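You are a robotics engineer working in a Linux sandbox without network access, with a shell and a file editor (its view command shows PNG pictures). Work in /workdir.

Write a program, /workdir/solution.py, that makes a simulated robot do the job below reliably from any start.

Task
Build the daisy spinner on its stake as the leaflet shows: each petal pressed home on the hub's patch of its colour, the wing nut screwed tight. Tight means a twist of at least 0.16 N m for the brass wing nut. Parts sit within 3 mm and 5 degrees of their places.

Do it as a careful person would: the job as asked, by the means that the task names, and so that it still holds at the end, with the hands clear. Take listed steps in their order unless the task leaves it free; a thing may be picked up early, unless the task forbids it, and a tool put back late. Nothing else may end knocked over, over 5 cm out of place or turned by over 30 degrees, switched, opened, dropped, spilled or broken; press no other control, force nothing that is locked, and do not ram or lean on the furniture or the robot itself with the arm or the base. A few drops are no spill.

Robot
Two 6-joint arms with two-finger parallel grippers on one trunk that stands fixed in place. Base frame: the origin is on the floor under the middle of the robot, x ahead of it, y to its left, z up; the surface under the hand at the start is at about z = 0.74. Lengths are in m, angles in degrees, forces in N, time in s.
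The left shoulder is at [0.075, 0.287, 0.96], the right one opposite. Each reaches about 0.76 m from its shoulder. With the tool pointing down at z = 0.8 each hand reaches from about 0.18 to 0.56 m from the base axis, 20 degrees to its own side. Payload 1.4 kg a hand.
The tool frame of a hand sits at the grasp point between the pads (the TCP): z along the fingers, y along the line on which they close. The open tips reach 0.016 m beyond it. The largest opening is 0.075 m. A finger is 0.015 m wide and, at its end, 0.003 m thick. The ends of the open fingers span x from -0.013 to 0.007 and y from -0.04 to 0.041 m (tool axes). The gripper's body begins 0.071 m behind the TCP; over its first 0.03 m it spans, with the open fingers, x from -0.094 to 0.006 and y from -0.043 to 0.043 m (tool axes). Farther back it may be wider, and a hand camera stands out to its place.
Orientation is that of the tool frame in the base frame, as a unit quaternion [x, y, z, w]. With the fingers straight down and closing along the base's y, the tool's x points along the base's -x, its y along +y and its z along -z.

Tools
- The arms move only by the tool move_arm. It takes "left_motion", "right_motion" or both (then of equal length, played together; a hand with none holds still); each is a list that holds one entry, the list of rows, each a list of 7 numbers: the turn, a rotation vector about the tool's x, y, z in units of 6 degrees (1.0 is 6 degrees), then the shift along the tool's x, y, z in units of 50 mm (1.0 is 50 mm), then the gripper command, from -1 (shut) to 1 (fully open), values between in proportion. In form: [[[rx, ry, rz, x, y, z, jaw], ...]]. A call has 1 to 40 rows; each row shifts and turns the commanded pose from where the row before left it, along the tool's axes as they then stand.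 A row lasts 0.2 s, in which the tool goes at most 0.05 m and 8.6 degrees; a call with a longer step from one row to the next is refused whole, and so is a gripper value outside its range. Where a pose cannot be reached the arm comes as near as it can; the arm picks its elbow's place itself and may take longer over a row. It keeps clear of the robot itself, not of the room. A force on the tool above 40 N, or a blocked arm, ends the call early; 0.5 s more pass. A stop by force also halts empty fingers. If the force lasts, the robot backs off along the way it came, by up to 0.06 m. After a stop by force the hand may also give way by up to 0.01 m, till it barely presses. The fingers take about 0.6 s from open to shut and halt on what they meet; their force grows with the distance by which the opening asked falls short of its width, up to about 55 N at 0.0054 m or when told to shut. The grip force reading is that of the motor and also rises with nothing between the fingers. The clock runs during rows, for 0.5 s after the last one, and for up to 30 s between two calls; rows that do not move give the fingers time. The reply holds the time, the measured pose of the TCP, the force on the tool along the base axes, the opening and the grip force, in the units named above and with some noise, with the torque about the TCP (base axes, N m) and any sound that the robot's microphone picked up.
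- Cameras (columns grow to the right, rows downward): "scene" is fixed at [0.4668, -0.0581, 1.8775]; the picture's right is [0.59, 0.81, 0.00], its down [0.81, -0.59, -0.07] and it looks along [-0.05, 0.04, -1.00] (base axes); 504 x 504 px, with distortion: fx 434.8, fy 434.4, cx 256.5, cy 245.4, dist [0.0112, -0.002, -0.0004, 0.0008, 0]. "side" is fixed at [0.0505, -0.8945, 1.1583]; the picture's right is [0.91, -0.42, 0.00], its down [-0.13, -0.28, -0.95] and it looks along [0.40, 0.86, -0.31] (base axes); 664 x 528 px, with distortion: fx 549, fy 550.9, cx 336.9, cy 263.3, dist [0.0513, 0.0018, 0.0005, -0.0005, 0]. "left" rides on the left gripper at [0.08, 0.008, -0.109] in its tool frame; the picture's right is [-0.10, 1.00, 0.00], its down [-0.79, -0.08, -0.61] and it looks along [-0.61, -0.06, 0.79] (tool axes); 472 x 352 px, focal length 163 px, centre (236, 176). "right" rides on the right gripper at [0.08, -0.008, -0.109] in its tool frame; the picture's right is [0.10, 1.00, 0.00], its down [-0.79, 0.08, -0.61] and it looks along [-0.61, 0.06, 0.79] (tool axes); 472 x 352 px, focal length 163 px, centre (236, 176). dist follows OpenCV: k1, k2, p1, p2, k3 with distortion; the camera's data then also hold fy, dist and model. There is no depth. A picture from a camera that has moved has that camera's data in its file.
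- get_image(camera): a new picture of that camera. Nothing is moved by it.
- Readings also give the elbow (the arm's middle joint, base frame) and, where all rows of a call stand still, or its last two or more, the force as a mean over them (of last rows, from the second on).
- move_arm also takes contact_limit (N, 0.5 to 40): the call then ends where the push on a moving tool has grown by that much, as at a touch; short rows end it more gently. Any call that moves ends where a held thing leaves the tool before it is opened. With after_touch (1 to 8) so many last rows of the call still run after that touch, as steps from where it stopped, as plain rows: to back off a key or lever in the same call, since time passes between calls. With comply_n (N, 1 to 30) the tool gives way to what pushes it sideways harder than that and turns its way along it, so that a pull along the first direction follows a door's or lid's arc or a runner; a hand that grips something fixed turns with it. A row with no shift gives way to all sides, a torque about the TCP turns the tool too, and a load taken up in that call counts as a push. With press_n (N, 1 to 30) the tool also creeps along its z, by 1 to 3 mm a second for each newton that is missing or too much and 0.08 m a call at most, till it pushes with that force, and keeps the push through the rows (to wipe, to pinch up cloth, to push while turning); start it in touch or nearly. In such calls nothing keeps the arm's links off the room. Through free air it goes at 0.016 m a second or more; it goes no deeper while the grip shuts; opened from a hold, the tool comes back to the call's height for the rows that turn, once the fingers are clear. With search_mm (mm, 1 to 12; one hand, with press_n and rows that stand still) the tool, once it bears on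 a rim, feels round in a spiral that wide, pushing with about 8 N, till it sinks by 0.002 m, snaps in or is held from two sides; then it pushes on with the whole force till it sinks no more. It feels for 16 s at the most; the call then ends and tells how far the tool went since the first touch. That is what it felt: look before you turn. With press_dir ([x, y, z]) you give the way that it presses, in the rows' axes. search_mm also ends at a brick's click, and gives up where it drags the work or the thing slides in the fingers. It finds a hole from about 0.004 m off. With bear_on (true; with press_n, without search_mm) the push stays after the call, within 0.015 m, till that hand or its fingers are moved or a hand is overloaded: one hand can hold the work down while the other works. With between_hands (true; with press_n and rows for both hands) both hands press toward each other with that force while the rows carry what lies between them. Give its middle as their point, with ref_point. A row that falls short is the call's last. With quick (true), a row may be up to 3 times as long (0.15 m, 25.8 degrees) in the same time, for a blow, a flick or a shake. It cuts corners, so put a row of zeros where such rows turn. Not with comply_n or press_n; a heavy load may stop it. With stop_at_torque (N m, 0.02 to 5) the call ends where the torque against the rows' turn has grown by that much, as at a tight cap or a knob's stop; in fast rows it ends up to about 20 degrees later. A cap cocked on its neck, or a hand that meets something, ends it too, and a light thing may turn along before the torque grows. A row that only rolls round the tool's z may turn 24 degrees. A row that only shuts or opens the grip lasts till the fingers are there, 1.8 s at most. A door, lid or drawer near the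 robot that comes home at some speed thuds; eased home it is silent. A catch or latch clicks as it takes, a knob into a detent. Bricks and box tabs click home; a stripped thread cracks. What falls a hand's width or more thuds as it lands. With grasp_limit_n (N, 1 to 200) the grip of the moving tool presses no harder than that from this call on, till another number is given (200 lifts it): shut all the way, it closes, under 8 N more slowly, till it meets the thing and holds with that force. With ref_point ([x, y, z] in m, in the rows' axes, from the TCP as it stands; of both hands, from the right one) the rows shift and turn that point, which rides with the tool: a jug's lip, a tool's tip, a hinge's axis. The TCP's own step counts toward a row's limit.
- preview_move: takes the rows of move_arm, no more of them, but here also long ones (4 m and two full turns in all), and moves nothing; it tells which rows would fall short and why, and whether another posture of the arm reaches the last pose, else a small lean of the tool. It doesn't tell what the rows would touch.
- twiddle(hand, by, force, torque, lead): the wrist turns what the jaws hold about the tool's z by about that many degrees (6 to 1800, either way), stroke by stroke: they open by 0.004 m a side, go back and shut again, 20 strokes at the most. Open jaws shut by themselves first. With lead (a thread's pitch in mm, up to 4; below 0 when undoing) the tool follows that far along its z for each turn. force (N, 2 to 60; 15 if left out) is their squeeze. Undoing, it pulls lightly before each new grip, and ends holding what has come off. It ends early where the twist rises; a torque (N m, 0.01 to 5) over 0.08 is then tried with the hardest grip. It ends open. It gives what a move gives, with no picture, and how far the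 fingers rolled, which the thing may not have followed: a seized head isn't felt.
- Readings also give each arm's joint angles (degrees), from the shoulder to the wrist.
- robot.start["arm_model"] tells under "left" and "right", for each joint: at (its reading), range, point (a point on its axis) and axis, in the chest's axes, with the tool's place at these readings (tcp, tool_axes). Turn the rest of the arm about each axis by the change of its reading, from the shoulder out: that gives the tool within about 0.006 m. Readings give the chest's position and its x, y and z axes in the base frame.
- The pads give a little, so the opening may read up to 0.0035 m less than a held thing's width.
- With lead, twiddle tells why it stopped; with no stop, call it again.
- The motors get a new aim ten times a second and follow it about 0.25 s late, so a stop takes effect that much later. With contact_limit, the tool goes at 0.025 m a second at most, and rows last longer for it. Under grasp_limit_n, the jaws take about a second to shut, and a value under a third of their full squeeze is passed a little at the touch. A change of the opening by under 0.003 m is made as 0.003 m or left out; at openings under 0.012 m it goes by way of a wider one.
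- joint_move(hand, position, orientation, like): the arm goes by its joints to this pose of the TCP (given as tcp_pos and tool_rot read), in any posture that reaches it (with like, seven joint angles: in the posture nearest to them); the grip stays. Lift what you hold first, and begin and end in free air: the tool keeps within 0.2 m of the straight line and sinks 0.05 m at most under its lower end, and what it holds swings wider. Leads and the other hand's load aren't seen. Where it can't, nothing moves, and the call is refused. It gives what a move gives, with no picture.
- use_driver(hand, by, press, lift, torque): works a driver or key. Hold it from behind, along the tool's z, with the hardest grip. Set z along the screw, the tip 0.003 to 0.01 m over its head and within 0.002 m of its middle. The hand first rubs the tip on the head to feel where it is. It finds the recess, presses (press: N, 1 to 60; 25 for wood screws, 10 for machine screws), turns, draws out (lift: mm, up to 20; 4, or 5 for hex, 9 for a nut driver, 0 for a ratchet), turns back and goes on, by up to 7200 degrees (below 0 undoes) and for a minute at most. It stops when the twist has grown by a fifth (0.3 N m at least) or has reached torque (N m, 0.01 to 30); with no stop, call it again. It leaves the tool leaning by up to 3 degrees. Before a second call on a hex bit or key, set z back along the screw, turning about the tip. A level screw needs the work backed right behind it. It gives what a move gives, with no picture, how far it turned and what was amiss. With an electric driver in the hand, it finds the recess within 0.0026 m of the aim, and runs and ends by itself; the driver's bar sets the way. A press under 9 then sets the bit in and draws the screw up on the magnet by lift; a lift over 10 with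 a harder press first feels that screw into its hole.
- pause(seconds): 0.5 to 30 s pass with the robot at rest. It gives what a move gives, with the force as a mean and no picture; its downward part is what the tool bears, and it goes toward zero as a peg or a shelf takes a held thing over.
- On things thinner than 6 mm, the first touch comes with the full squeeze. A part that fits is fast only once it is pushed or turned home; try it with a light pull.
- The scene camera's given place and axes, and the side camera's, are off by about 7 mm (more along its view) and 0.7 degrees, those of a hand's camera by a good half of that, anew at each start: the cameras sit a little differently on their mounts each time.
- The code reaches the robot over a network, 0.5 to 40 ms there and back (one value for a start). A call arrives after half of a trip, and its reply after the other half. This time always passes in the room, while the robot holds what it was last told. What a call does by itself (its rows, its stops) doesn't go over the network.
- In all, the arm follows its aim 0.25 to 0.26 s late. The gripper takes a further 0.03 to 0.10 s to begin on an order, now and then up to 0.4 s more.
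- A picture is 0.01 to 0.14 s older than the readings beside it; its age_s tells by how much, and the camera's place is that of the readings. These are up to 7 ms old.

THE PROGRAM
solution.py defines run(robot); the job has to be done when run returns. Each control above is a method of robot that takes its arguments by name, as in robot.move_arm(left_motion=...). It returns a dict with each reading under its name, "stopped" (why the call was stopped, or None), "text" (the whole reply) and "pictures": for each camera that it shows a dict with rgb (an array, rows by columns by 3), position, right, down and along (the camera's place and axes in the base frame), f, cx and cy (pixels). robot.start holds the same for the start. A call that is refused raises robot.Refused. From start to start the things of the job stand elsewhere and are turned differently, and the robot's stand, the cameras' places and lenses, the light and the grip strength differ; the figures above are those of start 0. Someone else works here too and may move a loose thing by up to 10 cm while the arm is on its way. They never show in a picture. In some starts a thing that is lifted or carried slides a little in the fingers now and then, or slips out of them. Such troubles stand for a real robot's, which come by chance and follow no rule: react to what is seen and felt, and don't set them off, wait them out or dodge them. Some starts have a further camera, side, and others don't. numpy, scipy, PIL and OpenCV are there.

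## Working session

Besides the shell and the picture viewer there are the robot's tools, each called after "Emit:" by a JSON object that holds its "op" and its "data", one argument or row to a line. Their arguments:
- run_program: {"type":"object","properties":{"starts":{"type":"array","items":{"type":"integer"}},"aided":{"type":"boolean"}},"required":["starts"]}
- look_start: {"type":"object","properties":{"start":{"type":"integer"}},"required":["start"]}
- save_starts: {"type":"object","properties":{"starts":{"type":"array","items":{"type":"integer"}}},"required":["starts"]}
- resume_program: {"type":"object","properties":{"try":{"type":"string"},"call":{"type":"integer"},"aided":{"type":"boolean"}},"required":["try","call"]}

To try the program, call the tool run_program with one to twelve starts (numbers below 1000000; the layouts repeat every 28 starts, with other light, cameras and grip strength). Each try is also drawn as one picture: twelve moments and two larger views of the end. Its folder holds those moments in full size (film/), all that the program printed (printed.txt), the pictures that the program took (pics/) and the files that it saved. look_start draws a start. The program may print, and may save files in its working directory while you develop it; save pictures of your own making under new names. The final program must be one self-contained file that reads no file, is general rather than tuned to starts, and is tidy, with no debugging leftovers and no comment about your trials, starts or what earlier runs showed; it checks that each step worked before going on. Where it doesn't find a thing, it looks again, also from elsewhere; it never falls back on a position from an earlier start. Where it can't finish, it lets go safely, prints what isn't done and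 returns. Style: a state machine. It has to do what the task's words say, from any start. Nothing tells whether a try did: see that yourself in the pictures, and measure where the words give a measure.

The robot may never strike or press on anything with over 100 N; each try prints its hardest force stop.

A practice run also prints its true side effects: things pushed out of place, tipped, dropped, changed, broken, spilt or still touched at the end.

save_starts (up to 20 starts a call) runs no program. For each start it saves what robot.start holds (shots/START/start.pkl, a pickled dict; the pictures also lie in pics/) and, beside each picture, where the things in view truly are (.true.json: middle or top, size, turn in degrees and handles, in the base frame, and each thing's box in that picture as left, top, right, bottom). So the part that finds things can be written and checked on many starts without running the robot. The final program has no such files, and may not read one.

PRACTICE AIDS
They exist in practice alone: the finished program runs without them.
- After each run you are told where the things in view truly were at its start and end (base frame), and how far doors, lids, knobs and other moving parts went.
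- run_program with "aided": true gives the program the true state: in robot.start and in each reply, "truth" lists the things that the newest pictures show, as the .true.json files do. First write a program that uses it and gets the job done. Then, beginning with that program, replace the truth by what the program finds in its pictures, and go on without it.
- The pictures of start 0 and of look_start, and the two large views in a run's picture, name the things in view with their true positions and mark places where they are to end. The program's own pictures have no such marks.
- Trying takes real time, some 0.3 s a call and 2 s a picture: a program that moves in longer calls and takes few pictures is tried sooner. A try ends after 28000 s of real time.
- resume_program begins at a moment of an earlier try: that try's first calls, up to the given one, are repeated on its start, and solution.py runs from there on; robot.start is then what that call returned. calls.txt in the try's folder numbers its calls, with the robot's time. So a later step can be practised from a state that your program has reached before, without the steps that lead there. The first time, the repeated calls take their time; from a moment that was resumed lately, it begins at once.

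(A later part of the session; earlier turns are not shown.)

```bash
cd /workdir && cat src/a_geom.py src/b_kin.py src/c_shape.py src/d_things.py src/f_arm.py
```

```text
import functools
import math
from dataclasses import dataclass, replace

import cv2
import numpy as np
from scipy import ndimage
from scipy.spatial.transform import Rotation

# ---------------------------------------------------------------- geometry

MM = 0.001
DEG = math.pi / 180
X, Y, Z = np.eye(3)


def unit(v):
    v = np.asarray(v, float)
    return v / (np.linalg.norm(v, axis=-1, keepdims=True) + 1e-12)


def rot(vector):
    return cv2.Rodrigues(np.asarray(vector, float))[0]


def rotvec(R):
    return Rotation.from_matrix(R).as_rotvec()


def wrap(angle):
    return (angle + math.pi) % (2 * math.pi) - math.pi


def pose(R=None, p=(0, 0, 0)):
    T = np.eye(4)
    if R is not None:
        T[:3, :3] = R
    T[:3, 3] = p
    return T


def shift(x=0.0, y=0.0, z=0.0):
    return pose(None, (x, y, z))


def turn(axis, angle):
    return pose(rot(np.asarray(axis, float) * angle))


def inv(T):
    return pose(T[:3, :3].T, -T[:3, :3].T @ T[:3, 3])


def apply(T, points):
    return np.asarray(points, float) @ T[:3, :3].T + T[:3, 3]


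def twist(T):
    """A small pose as six numbers: rotation vector, then shift."""
    return np.r_[rotvec(T[:3, :3]), T[:3, 3]]


def untwist(v):
    return pose(rot(v[:3]), v[3:])


def between(A, B, s):
    R = A[:3, :3] @ rot(s * rotvec(A[:3, :3].T @ B[:3, :3]))
    return pose(R, (1 - s) * A[:3, 3] + s * B[:3, 3])


def gap(A, B):
    """Distance and angle between two poses."""
    return (float(np.linalg.norm(A[:3, 3] - B[:3, 3])),
            float(np.linalg.norm(rotvec(A[:3, :3].T @ B[:3, :3]))))


def angle_between(a, b):
    return math.acos(float(np.clip(unit(a) @ unit(b), -1, 1)))


def heading(v):
    return math.atan2(v[1], v[0])


def frame(z, x, p=(0, 0, 0)):
    """The pose at p with this z axis and its x axis as near to x as can be."""
    z = unit(z)
    x = unit(np.asarray(x, float) - z * (z @ x))
    return pose(np.column_stack([x, np.cross(z, x), z]), p)


def cross_matrix(v):
    return np.array([[0, -v[2], v[1]], [v[2], 0, -v[0]], [-v[1], v[0], 0]])


# -------------------------------------------------------------- kinematics
# Joints here: turret, shoulder, elbow, wrist pitch, wrist swing, roll; all
# zero with the upper arm upright and the forearm and tool pointing ahead.

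SIDES = {'left': 1, 'right': -1}
TURRET = np.array([0.06, 0.3, 0.96])
SHOULDER_OUT, UPPER_ARM, FOREARM, WRIST = 0.02, 0.264, (0.245, 0.06), 0.074
WRIST_TO_TCP = np.array([0.044, 0.0, 0.1663])
TOOL_AT_ZERO = np.array([[0.0, 0, 1], [0, 1, 0], [-1, 0, 0]])
LOW = np.radians([-145, -85, -66, -85, -80, -115])
HIGH = np.radians([145, 115, 82, 85, 80, 115])


def links(side, q):
    """Each joint's place and axis, and the tool's pose."""
    R = rot(Z * q[0])
    places = [TURRET * (1, SIDES[side], 1)]
    axes = [Z, R[:, 1], R[:, 1], R[:, 1]]
    places.append(places[-1] + R[:, 0] * SHOULDER_OUT)
    for angle, link in zip(q[1:4], ((0, 0, UPPER_ARM), (FOREARM[0], 0, FOREARM[1]), (WRIST, 0, 0))):
        R = R @ rot(Y * angle)
        places.append(places[-1] + R @ link)
    axes.append(R[:, 2])
    R = R @ rot(Z * q[4])
    axes.append(R[:, 0])
    places.append(places[-1])
    R = R @ rot(X * q[5]) @ TOOL_AT_ZERO
    return np.array(places), np.array(axes), pose(R, places[-1] + R @ WRIST_TO_TCP)


def forward(side, q):
    return links(side, q)[2]


def inverse(side, T):
    """The joints for one or many tool poses; not numbers where a pose is beyond the arm's length."""
    w = T[..., :3, 3] - T[..., :3, :3] @ WRIST_TO_TCP - TURRET * (1, SIDES[side], 1)
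    turret = np.arctan2(w[..., 1], w[..., 0])
    M = T[..., :3, :3] @ TOOL_AT_ZERO.T
    c, s = np.cos(turret)[..., None], np.sin(turret)[..., None]
    ahead, aside = c * M[..., 0, :] + s * M[..., 1, :], c * M[..., 1, :] - s * M[..., 0, :]
    swing = np.arcsin(np.clip(aside[..., 0], -1, 1))
    pitch = np.arctan2(-M[..., 2, 0], ahead[..., 0])
    roll = np.arctan2(-aside[..., 2], aside[..., 1])
    out = np.hypot(w[..., 0], w[..., 1]) - SHOULDER_OUT - WRIST * np.cos(pitch)
    up = w[..., 2] + WRIST * np.sin(pitch)
    fore = math.hypot(*FOREARM)
    c = (out * out + up * up - UPPER_ARM ** 2 - fore ** 2) / (2 * UPPER_ARM * fore)
    bend = np.arccos(np.where(abs(c) <= 1, c, np.nan))
    shoulder = np.arctan2(out, up) - np.arctan2(fore * np.sin(bend), UPPER_ARM + fore * c)
    elbow = bend - math.atan2(*FOREARM)
    return np.stack([turret, shoulder, elbow, wrap(pitch - shoulder - elbow), swing, roll], -1)


def room(q):
    """How far the joints are from their nearest limit."""
    return np.nan_to_num(np.minimum(q - LOW, HIGH - q).min(-1), nan=-1.0)


def jacobian(side, q):
    """Turn and shift of the tool, in its own axes, for a turn of each joint."""
    places, axes, T = links(side, q)
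    R = T[:3, :3]
    return np.vstack([(axes @ R).T, (np.cross(axes, T[:3, 3] - places) @ R).T])


# ------------------------------------------------------------------ shapes

def ring(radius, z, sides=24, at=(0, 0)):
    a = np.arange(sides) * 2 * math.pi / sides
    return np.column_stack([at[0] + radius * np.cos(a), at[1] + radius * np.sin(a), np.full(sides, z)])


def rectangle(x0, x1, y0, y1, z):
    return np.array([[x0, y0, z], [x1, y0, z], [x1, y1, z], [x0, y1, z]], float)


class Shape:
    """A thing made of convex pieces (given in mm), with points strung along its edges.

    A piece's paint names its colour; '' is any colour, and None means that
    its edges are not looked for.
    """

    def __init__(self):
        self.pieces, self.corners, self.lines, self.patches = [], [], [], []

    def loft(self, *sections, paint=None):
        """Pieces between polygons that follow each other."""
        walls = []
        for A, B in zip(sections, sections[1:]):
            both = np.vstack([A, B])
            A2, B2 = np.roll(A, -1, 0), np.roll(B, -1, 0)
            caps = [np.cross(Q - Q.mean(0), np.roll(Q, -1, 0) - Q.mean(0)).sum(0) for Q in (A, B)]
            normals = unit(np.vstack([np.cross(B2 - A, B - A2), caps]))
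            middles = np.vstack([(A + B + A2 + B2) / 4, A.mean(0), B.mean(0)])
            normals *= np.sign(np.sum(normals * (middles - both.mean(0)), 1))[:, None]
            self.pieces.append(np.column_stack([normals, (normals @ both.T).max(1) * MM]))
            self.corners.append(both * MM)
            self.patches.append((both * MM, paint))
            walls.append(normals)
        if paint is not None:
            count = len(sections[0])
            faces = [[walls[0][-2]] * count] + walls + [[walls[-1][-1]] * count]
            for k, Q in enumerate(sections):
                for i in range(count):
                    edges = [(Q[(i + 1) % count], faces[k + 1][i])]
                    edges += [(sections[k - 1][i], faces[k][(i - 1) % count])] if k else []
                    for end, face in edges:
                        self.lines.append((Q[i], end, faces[k][i], face, faces[k][i] + face, paint, False))
        return self

    def box(self, x0, x1, y0, y1, z0, z1, paint=None):
        return self.loft(rectangle(x0, x1, y0, y1, z0), rectangle(x0, x1, y0, y1, z1), paint=paint)

    def drum(self, radius, z0, z1, sides=24, at=(0, 0), paint=None):
        return self.loft(ring(radius, z0, sides, at), ring(radius, z1, sides, at), paint=paint)

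    def mark(self, polygon, paint='', normal=Z):
        """The outline of a patch or a hole on a face."""
        self.patches.append((polygon * MM, paint))
        for a, b in zip(polygon, np.roll(polygon, -1, 0)):
            self.lines.append((a, b, normal, normal, (a + b) / 2 - polygon.mean(0), paint, True))
        return self

    def add(self, other, T):
        """All of another shape, at a pose."""
        R, p = T[:3, :3], T[:3, 3]
        for planes in other.pieces:
            self.pieces.append(np.column_stack([planes[:, :3] @ R.T, planes[:, 3] + planes[:, :3] @ R.T @ p]))
        self.corners += [apply(T, corners) for corners in other.corners]
        self.patches += [(apply(T, corners), paint) for corners, paint in other.patches]
        self.lines += [(R @ a + p / MM, R @ b + p / MM, R @ n1, R @ n2, R @ out, *rest) for a, b, n1, n2, out, *rest in other.lines]
        return self

    def done(self, spacing=1.5):
        self.planes = np.vstack(self.pieces)
        self.starts = np.cumsum([0] + [len(p) for p in self.pieces[:-1]])
        self.hull = np.vstack(self.corners)
        self.middle = (self.hull.min(0) + self.hull.max(0)) / 2
        self.colours = sorted({paint for _, paint in self.patches if paint})
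        self.radius = np.linalg.norm(self.hull - self.middle, axis=1).max()
        if self.lines:
            a, b, *rest = (np.array(column) for column in zip(*self.lines))
            counts = np.maximum(1, np.round(np.linalg.norm(b - a, axis=1) / spacing)).astype(int)
            line = np.repeat(np.arange(len(a)), counts)
            part = np.concatenate([(np.arange(k) + 0.5) / k for k in counts])[:, None]
            self.points, self.along = (a[line] + (b - a)[line] * part) * MM, unit(b - a)[line]
            self.n1, self.n2, self.outward, self.paints, self.marked = (column[line] for column in rest)
            self.creased = np.sum(self.n1 * self.n2, 1) < 0.6
        return self

    def cloud(self, spacing):
        """Points spread over the shape's pieces, this many mm apart at the most."""
        points = []
        for corners in self.corners:
            A, B = np.split(corners, 2)
            for s in np.linspace(0, 1, 2 + int(np.linalg.norm(A - B, axis=1).max() / MM / spacing)):
                section = A + s * (B - A)
                for polygon in [section] + [section / 2 + section.mean(0) / 2] * (s in (0, 1)):
                    for a, b in zip(polygon, np.roll(polygon, -1, 0)):
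                        points.append(np.linspace(a, b, 1 + int(np.linalg.norm(a - b) / MM / spacing), endpoint=False))
        points = np.vstack(points)
        return points[np.unique(np.round(points / (0.5 * spacing * MM)), axis=0, return_index=True)[1]]

    def distance(self, points):
        """How far points lie outside of the shape at least (below 0: inside)."""
        beyond = points @ self.planes[:, :3].T - self.planes[:, 3]
        return np.maximum.reduceat(beyond, self.starts, axis=1).min(1)

    def hides(self, eye, points, grown=-0.05 * MM, skin=0.4 * MM):
        """Which points the shape hides from the eye."""
        rays = points - eye
        length = np.linalg.norm(rays, axis=1)
        rays /= length[:, None]
        hidden = np.zeros(len(points), bool)
        near = np.linalg.norm(np.cross(rays, self.middle - eye), axis=1) < self.radius + grown
        if near.any():
            slope = (rays[near] @ self.planes[:, :3].T).astype(np.float32) + np.float32(1e-12)
            at = (self.planes[:, 3] + grown - self.planes[:, :3] @ eye).astype(np.float32) / slope
            enter = np.maximum.reduceat(np.where(slope < 0, at, 0), self.starts, axis=1)
            leave = np.minimum.reduceat(np.where(slope > 0, at, 9), self.starts, axis=1)
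            hidden[near] = ((enter < leave) & (enter < length[near, None] - skin)).any(1)
        return hidden

    def edges_seen(self, eye):
        """The edge points that show from the eye, and which of them bound a colour."""
        view = unit(eye - self.points)
        f1, f2 = np.sum(view * self.n1, 1), np.sum(view * self.n2, 1)
        outline = (f1 > 0) != (f2 > 0)
        k = np.flatnonzero(outline | ((f1 > 0.15) & (f2 > 0.15) & (self.creased | self.marked)))
        k = k[~self.hides(eye, self.points[k])]
        return k, (outline | self.marked)[k] & (self.paints[k] != '')


# ---------------------------------------------------------------- the parts

TABLE = 0.74
PATCHES = {'red': 0, 'orange': 60, 'yellow': 120, 'green': 180, 'blue': 240, 'purple': 300}
TIP = 0.016


def finger_sections(side, opening):
    levels = ((16, -4.6, 0, 2.65), (3, -17, 0.1, 4.95), (-10.8, -29.4, 0.9, 7.5),
              (-36, -51.5, 2.3, 18), (-49, -75, 1.8, 23.3), (-65, -92, 2, 24.5))
    half = opening / MM / 2
    return [rectangle(back, 6, side * (half + inner), side * (half + outer), z) for z, back, inner, outer in levels]


def fingers_shape(opening):
    """The fingers in the tool's frame, with the edges that show against the room."""
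    shape = Shape()
    for side in (-1, 1):
        shape.loft(*finger_sections(side, opening), paint='dark')
    shape.lines = [line for line in shape.lines if all(end[2] > (-50 if end[0] > 0 else -37) for end in line[:2])]
    shape.done(2)
    shape.creased[:] = False
    return shape


def palm_shape(opening):
    """The hand without its fingers: rail, wrist and camera."""
    half = max(45, opening / MM / 2 + 26)
    shape = Shape().box(-95, 8, -half, half, -76, -62).box(-95, 8, -46, 46, -101, -76).drum(36, -200, -101, 8, (-44, 0))
    return shape.box(-15, 80, -14, 14, -133, -121).box(84, 110, -24, 24, -144, -110).done()


def robot_shape():
    """The robot's platform and trunk, in the base frame."""
    return Shape().box(-200, 155, -480, 480, 870, 900).box(-200, 75, -75, 75, 900, 1600).done()


def leaflet_shape():
    """The origin is on the table under the middle of its lower edge, and it leans back along x."""
    def level(x0, x1, z):
        return rectangle(x0, x1, -210, 210, z)

    shape = Shape().loft(level(0, 3, 2), level(150, 153, 265), paint='paper')
    return shape.loft(level(6, 193, 0), level(156, 193, 260)).done(8)


def cradle_shape():
    """The origin is on the table under the axle's place, and the stake's shaft lies along -x."""
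    shape = Shape().box(-39.6, 39.6, -44.5, 44.5, 0, 5.3, 'pine').box(17, 28.1, -16.1, 16.1, 5.3, 18.8, '')
    shape.box(-170, -130.9, -29.6, 29.6, 0, 5.3, 'pine')
    for side in (-1, 1):
        shape.box(-29.1, 28.1, side * 16.1, side * 27.5, 5.3, 18.8, '')
        shape.box(-170, -130.9, side * 7.9, side * 17.6, 5.3, 17.1, '')
    return shape.done(2.5)


def stake_shape(shape):
    """Adds the stake to a shape. The origin is on the table under the axle, and the shaft lies along -x."""
    def upright(x, half, z0, z1):
        return np.array([[x, -half, z0], [x, half, z0], [x, half, z1], [x, -half, z1]], float)

    shape.box(-25, 14.6, -14.7, 14.7, 6, 25, 'green')
    shape.loft(upright(-25, 6.8, 6.6, 19.4), upright(-228, 6.8, 6.6, 19.4), upright(-252, 0.5, 12.7, 13.7), paint='green')
    return shape.drum(9, 32.5, 37.8, paint='').drum(3.9, 25, 76, 12, paint='').drum(2.2, 76, 88.8, 12, paint='').done(2)


def rack_shape():
    """The origin is under its middle, and petals on it point along x."""
    shape = Shape().box(-60, 60, -90, 90, 0, 7.3, 'wood')
    for y in (-62, 0, 62):
        shape.box(-51.8, 29.8, y - 3.7, y + 3.7, 7.3, 22.3, '')
        for x in (-46.5, -35.5):
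            shape.drum(2, 22.3, 29, 6, (x, y))
    return shape.done(4)


def hub_shape():
    """The origin is under its middle, and x points to the red patch."""
    shape = Shape().drum(44.2, 0, 11.8, 48, paint='').drum(12.1, 11.8, 23.8, paint='').mark(ring(4.2, 23.8, 12))
    shape.patches.append((shape.corners[0], 'white'))
    for colour, angle in PATCHES.items():
        R = rot(Z * angle * DEG)
        shape.mark(rectangle(16.6, 42.8, -8, 8, 12) @ R.T, colour)
        for radius in (23.55, 34.6):
            shape.drum(2.5, 11.8, 19.6, 8, radius * R[:2, 0], paint='')
    return shape.done(2)


def petal_shape(colour):
    """The origin is under the root, between its two holes, and x points along the blade."""
    shape = Shape().box(-11.9, 33, -6.9, 6.9, 0, 11.5, colour)
    for x in (-5.5, 5.5):
        shape.mark(ring(2.87, 11.5, 10, (x, 0)))
    half = [(33.1, 7.4), (48.4, 17), (70.3, 23.55), (90.3, 22), (104.2, 13.1), (109.8, 0.8)]
    blade = np.array(half + [(x, -y) for x, y in half[::-1]])
    faces = [np.column_stack([blade, np.full(len(blade), z)]) @ rot(X * 27.7 * DEG).T + 7.2 * Z for z in (-0.9, 0.9)]
    return shape.loft(*faces, paint=colour).done()


def centre_shape():
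    """The origin is under its middle."""
    shape = Shape().loft(ring(28, 0, 40), ring(28, 9.5, 40), ring(16, 14.1, 40), ring(4, 15.8, 40), paint='brown')
    shape.mark(ring(4.15, 15.8, 12)).done()
    shape.creased |= abs(shape.points[:, 2] - 9.5 * MM) < 0.1 * MM
    return shape


def nut_shape():
    """The origin is in the middle of its foot, z is its axis and the wings stand out along x."""
    shape = Shape().drum(8.45, 0, 14, 20, paint='brass')
    wing = np.array([(7.5, 3.1), (15.05, 2.2), (19.9, 8.2), (22.7, 20.2), (18.8, 24.6), (12.7, 21.2), (7.5, 12.2)])
    for side in (-1, 1):
        shape.loft(*[np.column_stack([side * wing[:, 0], np.full(len(wing), y), wing[:, 1]]) for y in (-1.6, 1.6)],
                   paint='brass')
    return shape.done(1.2)


SHAPES = {'robot': robot_shape(), 'leaflet': leaflet_shape(), 'cradle': cradle_shape(), 'stake': stake_shape(Shape()),
          'stake in its cradle': stake_shape(cradle_shape()), 'left rack': rack_shape(), 'right rack': rack_shape(),
          'hub': hub_shape(), 'centre': centre_shape(), 'nut': nut_shape(), 'rotor': Shape().drum(142, 40, 67, 24).done(),
          **{colour: petal_shape(colour) for colour in PATCHES}}


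# ---------------------------------------------------------------- the arms

STIFFNESS = np.array([80.0, 80, 80, 10, 10, 10])
STICKING = np.radians([0.22, 0.75, 0.45, 0.35, 0.35, 0.35])
WIDEST = 0.075
MOUNTS = {'left': untwist(np.array([-0.4965, -0.5473, 1.6016, 0.08, 0.0079, -0.1092])),
          'right': untwist(np.array([-0.5335, -0.4837, 1.4155, 0.08, -0.0079, -0.1088]))}
# joint offsets, shift of the arm's foot, play in the turret
USUAL_ERROR = np.r_[np.zeros(9), 0.12 * DEG]
ERROR_SPREAD = np.r_[np.radians([1.0, 0.7, 0.7, 3, 3, 3]), 0.015, 0.015, 0.012, 0.08 * DEG]


class Setback(Exception):
    """A step did not go as planned."""


class Arm:
    """One arm. Poses are true ones: the readings' errors are learnt from the hand's camera."""

    def __init__(self, robot, side):
        self.robot, self.side = robot, side
        self.error, self.mount, self.sightings = USUAL_ERROR.copy(), MOUNTS[side], []
        self.table_colour = None
        self.slack, self.bias, self.lead = 0.0, np.zeros(6), np.zeros(6)
        self.joints, self.snaps = None, 0
        self.take(robot.start)
        self.command, self.opening = self.read_pose, WIDEST

    def take(self, reply):
        side = self.side
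        self.reply = reply
        self.snaps += 'snap' in str(reply.get('heard', ''))
        self.read_pose = pose(Rotation.from_quat(reply[side + '_tool_rot']).as_matrix(), reply[side + '_tcp_pos'])
        self.width = reply[side + '_gripper_width']
        self.force = np.array(reply.get(side + '_mean force', reply[side + '_wrist_force']))
        self.moment = np.array(reply[side + '_moment'])
        angles, k = np.radians(reply[side + '_joint angles']), SIDES[side]
        q = np.array([-k * angles[0], angles[1], angles[3] - 90 * DEG, angles[4],
                      k * (angles[5] - 90 * DEG), -k * angles[6]])
        weights = np.r_[[1.0] * 3, [4.0] * 3]
        miss = twist(inv(forward(side, q)) @ self.read_pose) * weights
        J = jacobian(side, q) * weights[:, None]
        q += np.linalg.solve(J.T @ J + np.eye(6), J.T @ miss)
        if self.joints is not None:
            self.slack = float(np.clip(self.slack + (q[0] - self.joints[0]) / max(self.error[9], 0.03 * DEG), -1, 1))
        self.joints = q

    def true_pose(self, q, slack, error=None):
        error = self.error if error is None else error
        q = q + error[:6]
        q[0] -= slack * error[9]
        return shift(*error[6:9]) @ forward(self.side, q)

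    @property
    def pose(self):
        return self.true_pose(self.joints, self.slack)

    def solve(self, T):
        """The joint readings at which the tool truly is at T."""
        return inverse(self.side, shift(*-self.error[6:9]) @ T) - self.error[:6]

    # seeing

    def look(self):
        data = self.robot.get_image(camera=self.side)['pictures'][self.side]
        blockers = [(hand_shape_seen(self.width), inv(self.mount))]
        picture = Picture(data, self.pose @ self.mount, blockers, self.table_colour)
        picture.joints, picture.slack = self.joints, self.slack
        return picture

    def find_mount(self):
        """Finds where the camera sits on the hand, from the outline of the fingers."""
        picture = self.look()
        picture.blockers = []
        shape, expected = fingers_shape(self.width), self.pose @ self.mount @ inv(MOUNTS[self.side])
        T, _ = fit(shape, expected, [picture], leeway(0.3, 0.3, 4, 4), COARSE + FINE)
        self.mount = inv(T) @ picture.pose
        return likeness(shape, T, picture)[0]

    def learn(self, picture, seen, firmness, truly):
        """Corrects the readings' errors by a thing that was seen at one pose and is known to be at another."""
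        doubt = np.linalg.inv(firmness) + np.linalg.inv(leeway(0.15, 0.12, 0.4, 0.4))
        weights = np.linalg.inv(np.linalg.cholesky(doubt))
        self.sightings.append((picture.joints, picture.slack, self.mount @ inv(picture.pose) @ seen, inv(truly), weights))

        def misses(error):
            return np.array([w @ twist(back @ self.true_pose(q, slack, error) @ held)
                             for q, slack, held, back, w in self.sightings])

        for _ in range(3):
            now = misses(self.error)
            J = np.stack([(misses(self.error + 1e-3 * step) - now) / 1e-3 for step in np.diag(ERROR_SPREAD)], 2)
            trust = 1 / np.sqrt(1 + np.sum(now ** 2, 1) / 24) if len(now) > 3 else np.ones(len(now))
            J, now = (J * trust[:, None, None]).reshape(-1, 10), (now * trust[:, None]).ravel()
            off = (self.error - USUAL_ERROR) / ERROR_SPREAD
            self.error = self.error - ERROR_SPREAD * np.linalg.solve(J.T @ J + np.eye(10), J.T @ now + off)
        picture.pose = self.true_pose(picture.joints, picture.slack) @ self.mount
        return misses(self.error)

    # moving

    def rows(self, commands):
        rows, at = [], self.command
        for T in commands:
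            distance, angle = gap(at, T)
            count = max(1, math.ceil(max(distance / 0.048, angle / (8.3 * DEG))))
            for step in [between(at, T, (i + 1) / count) for i in range(count)]:
                move = twist(inv(at) @ step)
                rows.append([float(v) for v in np.r_[move[:3] / (6 * DEG), move[3:] / 0.05, 2 * self.opening / WIDEST - 1]])
                at = step
        return rows

    def play(self, commands, **options):
        """Sends commanded poses, one to a row."""
        rows = self.rows(commands)
        self.command = commands[-1]
        for first in range(0, len(rows), 40):
            reply = self.robot.move_arm(**{self.side + '_motion': [rows[first:first + 40]]}, **options)
            self.take(reply)
            if reply['stopped'] or 'out of reach' in reply['text']:
                self.command, self.lead = self.read_pose, np.zeros(6)
                raise Setback(f"the {self.side} arm was stopped: {reply['stopped'] or 'out of reach'}")

    def commands(self, way, force=None, torque=None):
        """The commands that take the soft, sticking joints along a way while the tool pushes."""
        commands, at = [], self.joints.copy()
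        at[0] -= self.slack * self.error[9]
        for q in way:
            going = abs(q - at) > 0.03 * DEG
            self.lead = np.where(going, np.sign(q - at) * (STICKING + np.eye(6)[0] * self.error[9]), self.lead)
            at = np.where(going, q, at)
            aim = q + self.lead + self.bias
            if force is not None:
                R = self.true_pose(q, 0)[:3, :3]
                wrench = np.r_[R.T @ (np.zeros(3) if torque is None else torque), R.T @ force]
                aim = aim + jacobian(self.side, q + self.error[:6]).T @ wrench / STIFFNESS
            commands.append(forward(self.side, np.clip(aim, LOW - 2.5 * DEG, HIGH + 2.5 * DEG)))
        return commands

    def follow(self, way, free=True, **options):
        """Goes along a list of joint readings; in free air it learns how the joints hang."""
        self.play(self.commands(list(way) + [way[-1]]), **options)
        if free:
            wanted = way[-1] + np.eye(6)[0] * self.slack * self.error[9]
            self.bias = np.clip(self.bias + 0.4 * np.clip(wanted - self.joints, -0.6 * DEG, 0.6 * DEG), -2 * DEG, 2 * DEG)

    def line(self, T, pace, start=None):
        """The joint readings along a straight line, at this pace in m/s."""
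        start = self.pose if start is None else start
        distance, angle = gap(start, T)
        count = max(1, math.ceil(max(distance, 0.2 * angle) / (0.2 * pace)))
        way = [self.solve(between(start, T, (i + 1) / count)) for i in range(count)]
        if min(room(q) for q in way) < -2 * DEG:
            raise Setback(f'the {self.side} arm cannot reach along that line')
        return way

    def move(self, T, pace=0.1, free=True):
        self.follow(self.line(T, pace), free)

    def settle(self, T, within=0.6 * MM):
        """Goes to a pose in free air, and tries again while the joints stick short of it."""
        for _ in range(4):
            self.move(T, 0.04)
            if np.linalg.norm((apply(self.pose, TIP * Z) - apply(T, TIP * Z)) * (1, 1, 0.4)) < within:
                break

    def push(self, poses, force):
        """Pushes with a force while it goes through some poses, one to a row."""
        self.play(self.commands([self.solve(T) for T in poses], force))

    def arc(self, goal, start=None):
        """The joint readings of an even swing of all joints."""
        start = self.joints if start is None else start
        count = max(1, math.ceil(abs(goal - start) @ (0.45, 0.4, 0.3, 0.2, 0.2, 0.15) / 0.055),
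                    math.ceil(abs(goal - start).max() / (7 * DEG)))
        return [start + (goal - start) * (i + 1) / count for i in range(count)]

    def allowed(self, way):
        """Whether the robot will go this way, as far as its own body is concerned."""
        rows = self.rows([forward(self.side, q) for q in way])[:40]
        return 'fall short' not in self.robot.preview_move(**{self.side + '_motion': [rows]})['text']

    def grip(self, opening, force=None):
        self.opening = float(np.clip(opening, 0, WIDEST))
        self.play([self.command], **({} if force is None else {'grasp_limit_n': force}))


def hand_shape_seen(opening):
    """What the hand's camera sees of the hand."""
    shape = Shape()
    for side in (-1, 1):
        shape.loft(*finger_sections(side, opening))
    return shape.box(-95, 8, -46, 46, -101, -61).drum(36, -200, -101, 8, (-44, 0)).done()
```

```bash
cd /workdir && cat src/e_vision.py src/h_scene.py
```

```text
# ------------------------------------------------------------------ vision

TABLE_COLOUR = np.array([150.0, 160.0, 168.0])
# hue, its tolerance, least saturation, least and most strength (saturation plus half the brightness)
PAINTS = {'red': (1, 11, 0.42, 0, 9), 'orange': (25, 10, 0.55, 1.07, 9), 'yellow': (48, 11, 0.48, 0.95, 9),
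          'green': (112, 24, 0.28, 0, 9), 'blue': (223, 14, 0.36, 0, 9), 'purple': (284, 24, 0.25, 0, 9),
          'brown': (18, 13, 0.3, 0, 1.0), 'wood': (23, 9, 0.42, 0, 1.12), 'pine': (34, 11, 0.24, 0, 1.05),
          'brass': (43, 18, 0.33, 0, 9), 'paper': (30, 35, 0.02, 0.4, 0.72)}
WORK_AREA = np.array([(x, y, TABLE) for x in np.arange(0.19, 0.66, 0.012) for y in np.arange(-0.55, 0.56, 0.012)])


def ramp(value, middle, width):
    return np.clip((value - middle) / np.float32(width) + 0.5, 0, 1)


def camera_pose(data):
    u, _, v = np.linalg.svd(np.column_stack([data['right'], data['down'], data['along']]))
    return pose(u @ v, data['position'])


class Picture:
    """A picture without distortion or colour cast, its camera's pose, and what stands in front of the camera."""

    def __init__(self, data, place, blockers=(), table_colour=None):
        rgb = np.ascontiguousarray(data['rgb'])
        self.f, self.centre = data['f'], np.array([data['cx'], data['cy']]) - 0.5
        if 'dist' in data:
            lens = np.array([[self.f, 0, self.centre[0]], [0, data['fy'], self.centre[1]], [0, 0, 1]])
            plain = np.array([[self.f, 0, self.centre[0]], [0, self.f, self.centre[1]], [0, 0, 1]])
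            rgb = cv2.undistort(rgb, lens, np.asarray(data['dist'], float), None, plain)
        self.size = np.array(rgb.shape[1::-1])
        self.pose, self.blockers = place, list(blockers)
        self.table_colour = self.find_table_colour(rgb, table_colour)
        self.rgb = (rgb * (TABLE_COLOUR / self.table_colour)).astype(np.float32)
        self.shares = {}

    def find_table_colour(self, rgb, expected):
        """The colour of the bare table, which serves as a grey card. It is the bluest of the large pale surfaces."""
        def tint(colours):
            return np.log(colours[..., ::2] / colours[..., 1:2])

        u, v = self.project(WORK_AREA[self.shows(WORK_AREA)]).round().astype(int).T
        colours = rgb[v, u].astype(float) + 1
        colour = TABLE_COLOUR if expected is None else expected
        colours = colours[(colours[:, 1] > 0.55 * colour[1]) & (abs(tint(colours) - tint(colour)).max(1) < 0.3)]
        if expected is None and len(colours):
            colour = colours[np.argsort(colours[:, 2] / colours[:, 0])[int(0.75 * len(colours))]]
        for _ in range(2 if expected is None else 1):
            bare = abs(tint(colours) - tint(colour)).max(1) < 0.08
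            if bare.sum() > 20:
                colour = np.median(colours[bare], 0)
        return colour

    def project(self, points):
        seen = apply(inv(self.pose), points)
        return self.f * seen[:, :2] / np.maximum(seen[:, 2:], 1e-3) + self.centre

    def ray(self, pixel):
        return self.pose[:3, :3] @ unit(np.r_[(pixel - self.centre) / self.f, 1])

    def detail(self, points):
        """About how many pixels a metre of the table takes at these points."""
        sights = self.pose[:3, 3] - points
        return self.f * np.sqrt(abs(sights[..., 2])) / np.linalg.norm(sights, axis=-1) ** 1.5

    def fronts(self, blockers):
        return [(shape, self.pose @ T) for shape, T in self.blockers] + list(blockers)

    def outlines(self, blockers):
        return [apply(T, corners) for shape, T in self.fronts(blockers) for corners in shape.corners]

    def shows(self, points, blockers=(), border=2):
        """Which points are inside the picture, with nothing known in front of them."""
        pixels = self.project(points)
        shown = ((pixels > border) & (pixels < self.size - 1 - border)).all(1)
        for shape, place in self.fronts(blockers):
            back = inv(place)
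            shown[shown] = ~shape.hides(apply(back, self.pose[:3, 3]), apply(back, points[shown]), 0.8 * MM, 2 * MM)
        return shown

    def share(self, paint):
        """How much each pixel looks like a paint, from 0 to 1."""
        if 'hsv' not in self.shares:
            self.shares['hsv'] = cv2.split(cv2.cvtColor(cv2.GaussianBlur(self.rgb, (0, 0), 0.6) / 255, cv2.COLOR_RGB2HSV))
        if paint not in self.shares:
            h, s, v = self.shares['hsv']
            if paint == 'dark':
                share = 1 - ramp(v, 0.45, 0.2)
            elif paint == 'white':
                share = ramp(v, 0.73, 0.1) * ramp(-s, -0.28, 0.1) * ramp(self.rgb[..., 0] - self.rgb[..., 2], -12, 10)
            else:
                hue, tolerance, least, weakest, strongest = PAINTS[paint]
                share = (ramp(-abs((h - hue + 180) % 360 - 180), -tolerance, 0.7 * tolerance) * ramp(s, least, 0.14)
                         * ramp(s + v / 2, weakest, 0.12) * ramp(-s - v / 2, -strongest, 0.12) * ramp(v, 0.12, 0.1))
                if paint == 'brass':
                    share = np.maximum(share, ramp(v, 0.9, 0.1) * ramp(self.rgb[..., 0] - self.rgb[..., 2], -30, 10))
            self.shares[paint] = share.astype(np.float32)
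        return self.shares[paint]


def sample(image, pixels, how=cv2.INTER_LINEAR):
    pixels = pixels.astype(np.float32)
    return cv2.remap(image, pixels[..., 0], pixels[..., 1], how, borderMode=cv2.BORDER_REPLICATE)


class Edges:
    """The edge points of a shape that should show in a picture, and the search for them across the edge."""

    def __init__(self, shape, T, picture, blockers=(), coloured=False):
        k, bounds = shape.edges_seen(apply(inv(T), picture.pose[:3, 3]))
        self.possible = int(bounds.sum())
        if coloured:
            k = k[bounds]
        k = k[picture.shows(apply(T, shape.points[k]), blockers)]
        self.picture, self.points, self.paints = picture, shape.points[k], shape.paints[k]
        self.pixels = picture.project(apply(T, self.points))
        self.along = unit(picture.project(apply(T, self.points + 1e-4 * shape.along[k])) - self.pixels)
        outward = picture.project(apply(T, self.points + 1e-4 * unit(shape.outward[k]))) - self.pixels
        self.across = self.along[:, ::-1] * (1, -1)
        self.across *= np.where(np.sum(self.across * outward, 1) < 0, -1, 1)[:, None]

    def lines(self, steps, aside=0.0):
        return self.pixels[:, None] + steps[:, None] * self.across[:, None] + aside * self.along[:, None]

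    def colour_along(self, steps):
        shares = np.zeros((len(self.points), len(steps)), np.float32)
        lines = self.lines(steps)
        for paint in set(self.paints):
            shares[self.paints == paint] = sample(self.picture.share(paint), lines[self.paints == paint])
        return shares

    def find_colour_ends(self, reach):
        """Offsets to where each point's paint ends, and their weights."""
        steps = np.arange(-reach - 2, reach + 2.1, 0.5)
        shares = self.colour_along(steps)
        fall = (shares[:, :-8] + shares[:, 2:-6] - shares[:, 6:-2] - shares[:, 8:]) / 2
        fall = fall + (shares[:, 3:-5] - shares[:, 5:-3]) / 4
        best = (fall * np.exp(-0.5 * (steps[4:-4] / reach) ** 2)).argmax(1)
        return steps[4:-4][best], ramp(fall[np.arange(len(best)), best], 0.45, 0.4)

    def find_contrasts(self, reach):
        """Offsets to the nearest clear contrast, finer than a pixel, and their weights."""
        steps = np.arange(-reach - 1, reach + 1.01, 0.25)
        colours = sum(sample(self.picture.rgb, self.lines(steps, aside), cv2.INTER_CUBIC) for aside in (-0.5, 0.5))
        slope = 2 * np.linalg.norm(ndimage.gaussian_filter1d(colours, 2.0, axis=1, order=1), axis=2)
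        before, at, after = slope[:, :-2], slope[:, 1:-1], slope[:, 2:]
        peaks = (at >= before) & (at > after) & (at > 5) & (abs(steps[1:-1]) <= reach)
        merit = peaks * np.sqrt(at) * np.exp(-2 * (steps[1:-1] / reach) ** 2)
        best = (np.arange(len(merit)), merit.argmax(1))
        fine = 0.125 * (before[best] - after[best]) / np.minimum(before[best] - 2 * at[best] + after[best], -1e-6)
        return steps[1:-1][best[1]] + np.clip(fine, -0.2, 0.2), peaks[best] * np.minimum(1, at[best] / 25)


COARSE, FINE = (10, 7, 5, 4), (2.5, 1.75, 1.5)
TRUSTED_POINTS = 300


def leeway(tilt, yaw, level, height, about=np.eye(4)):
    """How firmly a pose is known beforehand, if it may be off by so many degrees and mm in a frame fixed to the thing."""
    return firmness_in(about, np.r_[np.radians([tilt, tilt, yaw]), level * MM, level * MM, height * MM])


def firmness_in(about, spread):
    R = about[:3, :3].T
    A = np.block([[R, np.zeros((3, 3))], [-R @ cross_matrix(about[:3, 3]), R]]) / np.asarray(spread)[:, None]
    return A.T @ A


def fit(shape, T, pictures, known, reaches=FINE, blockers=(), prior=None):
    """Moves a shape till its edges lie on those in the pictures. Returns its pose and how firmly that is known."""
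    prior = T if prior is None else prior
    for reach in reaches:
        found = []
        for picture in pictures:
            edges = Edges(shape, T, picture, blockers, coloured=reach >= 3)
            if len(edges.points):
                offsets, weights = edges.find_colour_ends(reach) if reach >= 3 else edges.find_contrasts(reach)
                found.append((edges, edges.pixels + offsets[:, None] * edges.across, weights))
        for _ in range(3):
            firmness = known.copy()
            pull = firmness @ twist(inv(prior) @ T)
            for edges, targets, weights in found:
                picture = edges.picture
                local = inv(picture.pose) @ T
                seen = apply(local, edges.points)
                flat = seen[:, :2] / seen[:, 2:]
                miss = np.sum((picture.f * flat + picture.centre - targets) * edges.across, 1)
                push = np.column_stack([edges.across, -np.sum(edges.across * flat, 1)]) * picture.f / seen[:, 2:]
                push = push @ local[:3, :3]
                J = np.hstack([np.cross(edges.points, push), push])
                w = weights / (1 + (miss / (0.3 * reach)) ** 2) / max(1.1, 0.5 * reach) ** 2
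                w /= 1 + w.sum() / TRUSTED_POINTS
                firmness += J.T @ (J * w[:, None])
                pull += J.T @ (w * miss)
            T = T @ untwist(-np.linalg.solve(firmness, pull))
    return T, firmness


def silhouette(picture, outlines, corner, size):
    """A mask of convex bodies, each given by its corners, in a window of a picture."""
    mask = np.zeros(size[::-1], np.uint8)
    back = inv(picture.pose)
    for corners in outlines:
        corners = corners[apply(back, corners)[:, 2] > 0.01]
        if len(corners) > 2:
            cv2.fillConvexPoly(mask, cv2.convexHull(((picture.project(corners) - corner) * 8).astype(np.int32)), 1, shift=3)
    return mask


def search(shape, poses, picture, radius, blockers=()):
    """Slides each pose level by up to a radius to where the colours match best. Returns scores and poses, best first."""
    middles = np.array([apply(T, shape.middle) for T in poses])
    pixels = picture.project(np.vstack([apply(T, shape.hull) for T in poses]))
    reach = math.ceil(min(90, radius * picture.f / max(0.05, apply(inv(picture.pose), middles[0])[2])))
    corner = np.floor(np.maximum(pixels.min(0) - 4, -reach)).astype(int)
    size = np.ceil(np.minimum(pixels.max(0) + 4, picture.size + reach)).astype(int) - corner
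    if size.min() < 4:
        return []
    window = np.moveaxis(np.mgrid[:size[1] + 2 * reach, :size[0] + 2 * reach][::-1], 0, 2) + corner - reach
    shown = 1 - silhouette(picture, picture.outlines(blockers), corner - reach, size + 2 * reach)
    shown = (shown * ((window >= 0) & (window < picture.size)).all(2)).astype(np.float32)
    shares = {paint: shown * sample(picture.share(paint), window) for paint in shape.colours}
    offsets = np.hypot(*np.mgrid[-reach:reach + 1, -reach:reach + 1]) / reach
    found = []
    for T, middle in zip(poses, middles):
        scores, area = 0, 1
        for paint in shape.colours:
            mask = silhouette(picture, [apply(T, c) for c, own in shape.patches if own == paint], corner, size)
            rim = cv2.dilate(mask, np.ones((7, 7), np.uint8)) - cv2.dilate(mask, np.ones((3, 3), np.uint8))
            scores = scores + cv2.matchTemplate(shares[paint], 2 * mask.astype(np.float32) - rim, cv2.TM_CCORR)
            scores = scores - 0.6 * cv2.matchTemplate(shown, mask.astype(np.float32), cv2.TM_CCORR)
            area += 1.4 * int(mask.sum())
        scores = scores / area - 0.03 * offsets - (offsets > 1)
        row, column = np.unravel_index(scores.argmax(), scores.shape)
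        ray = picture.ray(picture.project(middle[None])[0] + (column - reach, row - reach))
        eye = picture.pose[:3, 3]
        found.append((float(scores.max()), shift(*(eye + ray * (middle[2] - eye[2]) / min(ray[2], -0.05) - middle)) @ T))
    return sorted(found, key=lambda option: -option[0])


def likeness(shape, T, picture, blockers=()):
    """How well a picture bears out a pose (0 to 1), and what part of the outline it could show."""
    edges = Edges(shape, T, picture, blockers, coloured=True)
    if len(edges.points) < 5:
        return 0.0, 0.0
    shares = edges.colour_along(np.array([-2.0, -1.2, 1.5, 2.2]))
    colour = np.clip(shares[:, :2].max(1) - shares[:, 2:].min(1), 0, 1)
    offsets, weights = edges.find_contrasts(1.5)
    sharp = np.sqrt(weights) * np.exp(-0.5 * (offsets / 0.6) ** 2)
    return float(np.mean((colour + sharp) / 2)), len(edges.points) / edges.possible


# --------------------------------------------------------- what lies where

RACKS = ('left rack', 'right rack')
STAND = 'stake in its cradle'
LOOSE = ('hub', *PATCHES, *RACKS, 'centre', 'nut')
GRID_STEP = 0.005
GRID = np.stack(np.meshgrid(np.arange(0.15, 0.76, GRID_STEP), np.arange(-0.58, 0.58, GRID_STEP), TABLE + 0.012,
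                            indexing='ij'), 3)[:, :, 0]
# The point of each thing around which its colours are densest, the width of that spot (mm), and those colours.
SPOTS = {STAND: ((-90, 0, 15), 30, ('green', 'pine')), 'hub': ((0, 0, 12), 22, ('white',)),
         'centre': ((0, 0, 12), 14, ('brown',)), 'nut': ((0, 0, 11), 8, ('brass',)),
         **dict.fromkeys(RACKS, ((0, 0, 7), 35, ('wood',))), **{colour: ((72, 0, 7), 14, (colour,)) for colour in PATCHES}}
SEEN, WELL_SEEN = 0.4, 0.62


def flat(x, y, yaw):
    return pose(rot(Z * yaw), (x, y, 0))


def spot_of(name, T):
    return apply(T, np.array(SPOTS[name][0]) * MM)


def postures(name, spot):
    """The ways in which a thing may lie with its coloured spot over a point of the table."""
    if name == 'nut':
        lies = [(90, range(0, 360, 15)), (0, range(0, 180, 15))]
    elif name in PATCHES:
        lies = [(roll, range(0, 360, 12)) for roll in (-13, -60, 30)]
    elif name in RACKS:
        lies = [(0, np.sign(spot[1]) * np.arange(9, 172, 9))]
    else:
        lies = [(0, {'centre': [0], 'hub': range(0, 360, 15), STAND: range(-88, 89, 4)}[name])]
    poses = []
    for roll, yaws in lies:
        T = set_down(name, turn(X, roll * DEG))
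        poses += [flat(*spot[:2], yaw * DEG) @ shift(*-spot_of(name, T)[:2]) @ T for yaw in yaws]
    return poses


def distinct(guesses, count):
    """The best of some scored poses, leaving out those that are close to a better one."""
    kept = []
    for _, T in sorted(guesses, key=lambda guess: -guess[0]):
        if len(kept) < count and all(gap(T, other)[0] > 0.02 or gap(T, other)[1] > 35 * DEG for other in kept):
            kept.append(T)
    return kept


class Scene:
    """Where the things are. The frame is the base's, as far as the cradle's first sighting tells."""

    def __init__(self):
        self.places = {'robot': np.eye(4)}

    def without(self, *names):
        return {name: T for name, T in self.places.items() if name not in names}

    def shapes(self, *without):
        return [(SHAPES[name], T) for name, T in self.without(*without).items()]

    def near(self, name, point, within):
        """The other things that come this near to a point."""
        return [other for other, T in self.without(name, 'robot').items()
                if np.linalg.norm(apply(T, SHAPES[other].middle) - point) < within + SHAPES[other].radius]

    def fronts(self, name, T):
        """The things that could hide a part of a thing."""
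        others = self.near(name, apply(T, SHAPES[name].middle), SHAPES[name].radius + 0.03)
        others = [other for other in others if other not in RACKS and (name != STAND or other not in ('stake', 'cradle'))]
        return [(SHAPES[other], self.places[other]) for other in ['robot', *others]]

    def masks(self, name):
        """The things that could hide a thing or pass for it, short of those that it may lie on."""
        kinds = {'robot', 'leaflet', 'hub'} | (set() if name == STAND else {'stake'})
        if name in ('centre', 'nut'):
            kinds |= {*PATCHES, *RACKS, 'centre'} | ({'cradle'} if name == 'nut' else set())
        elif name in RACKS:
            kinds |= {*PATCHES, *RACKS}
        return [(SHAPES[other], T) for other, T in self.without(name).items() if other in kinds]

    def colour_spots(self, name, pictures, count):
        """The places on the table where some pictures show most of a thing's colours."""
        _, width, paints = SPOTS[name]
        width *= MM / GRID_STEP
        sums, seen = [0] * len(paints), 0
        for picture in pictures:
            covered = cv2.dilate(silhouette(picture, picture.outlines(self.masks(name)), (0, 0), picture.size), np.ones((3, 3)))
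            pixels = picture.project(GRID.reshape(-1, 3)).reshape(*GRID.shape[:2], 2)
            inside = ((pixels > 0) & (pixels < picture.size - 1)).all(2)
            weight = inside * (sample(covered, pixels, cv2.INTER_NEAREST) == 0) * picture.detail(GRID) ** 2
            sums = [total + weight * sample(picture.share(paint), pixels) for total, paint in zip(sums, paints)]
            seen = seen + weight
        density = np.prod([cv2.GaussianBlur(total / (seen + 1e-9), (0, 0), width) for total in sums], axis=0)
        peaks = np.flatnonzero((density == ndimage.maximum_filter(density, 2 * int(1.5 * width) + 1))
                               & (density > 0.02 ** len(paints)))
        return GRID.reshape(-1, 3)[peaks[np.argsort(-density.flat[peaks])][:count]]

    def witnesses(self, points, pictures, count):
        """The pictures that show some points best."""
        merits = [picture.shows(points, self.shapes(*LOOSE, 'stake', 'cradle')).mean() ** 2 * picture.detail(points).mean()
                  for picture in pictures]
        return [pictures[k] for k in np.argsort(merits)[::-1][:count] if merits[k] > 0]

    def raised(self, name, T, eye):
        """A pose moved toward the eye till the thing no longer dips into a rack."""
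        relief = Relief({other: self.places[other] for other in RACKS if other in self.places and name not in RACKS})
        sight = eye - apply(T, SHAPES[name].middle)
        return shift(*sight / sight[2] * max(0.0, np.quantile(relief.dips(apply(T, cloud_of(name))), 0.85))) @ T

    def likeness(self, name, T, pictures):
        """How well some pictures bear out a pose, and the largest part of the outline that one of them could show."""
        scores, parts = np.array([likeness(SHAPES[name], T, picture, self.fronts(name, T)) for picture in pictures]).T
        return float(scores @ parts / (parts.sum() + 0.05)), float(parts.max())

    def on_table(self, name, T):
        """Whether a thing that was measured at T rests on the table alone."""
        rest, middle = at_rest(name, T), SHAPES[name].middle
        racks = Relief({rack: self.places[rack] for rack in RACKS if rack in self.places})
        return (apply(T, middle)[2] - apply(rest, middle)[2] < 0.009 and gap(T, rest)[1] < 14 * DEG
                and np.mean(racks.dips(apply(rest, cloud_of(name))) > 0.002) < 0.05)

    def refine(self, name, T, pictures, reaches=COARSE[1:] + FINE):
        """Fits a thing to some pictures, taking it to lie on the table where it seems to."""
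        shape, fronts = SHAPES[name], self.fronts(name, T)
        about = shift(*shape.middle)
        if name not in (*RACKS, STAND):
            T = fit(shape, T, pictures, leeway(12, 12, 12, 8 if len(pictures) > 1 else 1, about), reaches, fronts)[0]
            rest, reaches = at_rest(name, T), FINE
            if not self.on_table(name, T):
                return T
            T = shift(z=(apply(T, shape.middle) - apply(rest, shape.middle))[2]) @ rest
        upright = about @ pose(T[:3, :3].T)
        tilt, height = {STAND: (0.05, 0.2), **dict.fromkeys(RACKS, (0.3, 1.5))}.get(name, (3, 1))
        return fit(shape, T, pictures, leeway(tilt, 10, 20, height, upright), reaches, fronts)[0]

    def find(self, name, pictures, spots):
        """The best score and pose of a thing whose coloured spot is near one of some points."""
        guesses = []
        for spot in spots:
            for picture in self.witnesses(ring(SHAPES[name].radius / 2, 0, 6) + spot, pictures, 1):
                found = search(SHAPES[name], postures(name, spot), picture, max(0.025, 2 * MM * SPOTS[name][1]), self.masks(name))
                guesses += [(score, self.raised(name, T, picture.pose[:3, 3])) for score, T in found[:6]]
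        return max((self.weigh(name, T, pictures) for T in distinct(guesses, 4)), key=lambda option: option[0], default=(0.0, None))

    def weigh(self, name, T, pictures):
        """The score of a guess and its pose, once it is fitted to the pictures that show it best."""
        witnesses = self.witnesses(apply(T, SHAPES[name].hull[::5]), pictures, 3)
        if not witnesses:
            return 0.0, T
        T = self.refine(name, T, witnesses)
        score, part = self.likeness(name, T, witnesses)
        return score * min(1, part / 0.4), T

    def in_view(self, name, pictures):
        """Whether a thing's last place is well in view."""
        T = self.places[name]
        points = apply(T, SHAPES[name].hull[::5])
        return any(picture.shows(points, self.fronts(name, T)).mean() > 0.6 and picture.detail(points).mean() > 300
                   for picture in pictures)

    def update(self, name, pictures, thorough=False):
        """Finds a thing in some pictures, at its last place or else anywhere; forgets it if it has gone."""
        options = [(0.0, None)]
        if name in self.places:
            T = self.places[name]
            for picture in self.witnesses(apply(T, SHAPES[name].hull[::5]), pictures, 1):
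                options += [self.weigh(name, moved, pictures)
                            for _, moved in search(SHAPES[name], [T], picture, 0.02, self.masks(name))]
            if thorough or options[-1][0] < WELL_SEEN:
                options.append(self.find(name, pictures, [spot_of(name, T)]))
        if max(score for score, _ in options) < WELL_SEEN:
            options.append(self.find(name, pictures, self.colour_spots(name, pictures, 3)))
        score, T = max(options, key=lambda option: option[0])
        if score >= SEEN:
            self.places[name] = at_rest(name, T) if name in RACKS or self.on_table(name, T) else T
        else:
            self.places.pop(name, None)
        return score

    def find_stand(self, pictures):
        """Finds the stake in its cradle and the leaflet behind it."""
        score, T = self.find(STAND, pictures, self.colour_spots(STAND, pictures, 3))
        if score >= SEEN:
            self.places['stake'] = self.places['cradle'] = T
            shape, T = SHAPES['leaflet'], T @ shift(0.17)
            for radius in (0.2, 0.05):
                guesses = [T @ turn(Z, yaw * DEG) for yaw in range(-9, 10, 3)]
                T = (search(shape, guesses, pictures[0], radius, self.masks('leaflet')) or [(0, T)])[0][1]
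            self.places['leaflet'] = fit(shape, T, pictures, leeway(0.05, 5, 30, 0.2), COARSE)[0]
        return score

    def survey(self, names, pictures):
        """Finds those things anew that are missing or should be in view."""
        for name in names:
            if name not in self.places or self.in_view(name, pictures):
                self.update(name, pictures)

    def unmoved(self, names, picture):
        """Whether a picture bears out the places of those things that should be in view; corrects them if not."""
        moved = False
        for name in names:
            if self.in_view(name, [picture]):
                T = self.places[name]
                self.update(name, [picture])
                if name in self.places and np.linalg.norm((spot_of(name, self.places[name]) - spot_of(name, T))[:2]) < 0.02:
                    self.places[name] = T
                else:
                    moved = True
        return not moved
```

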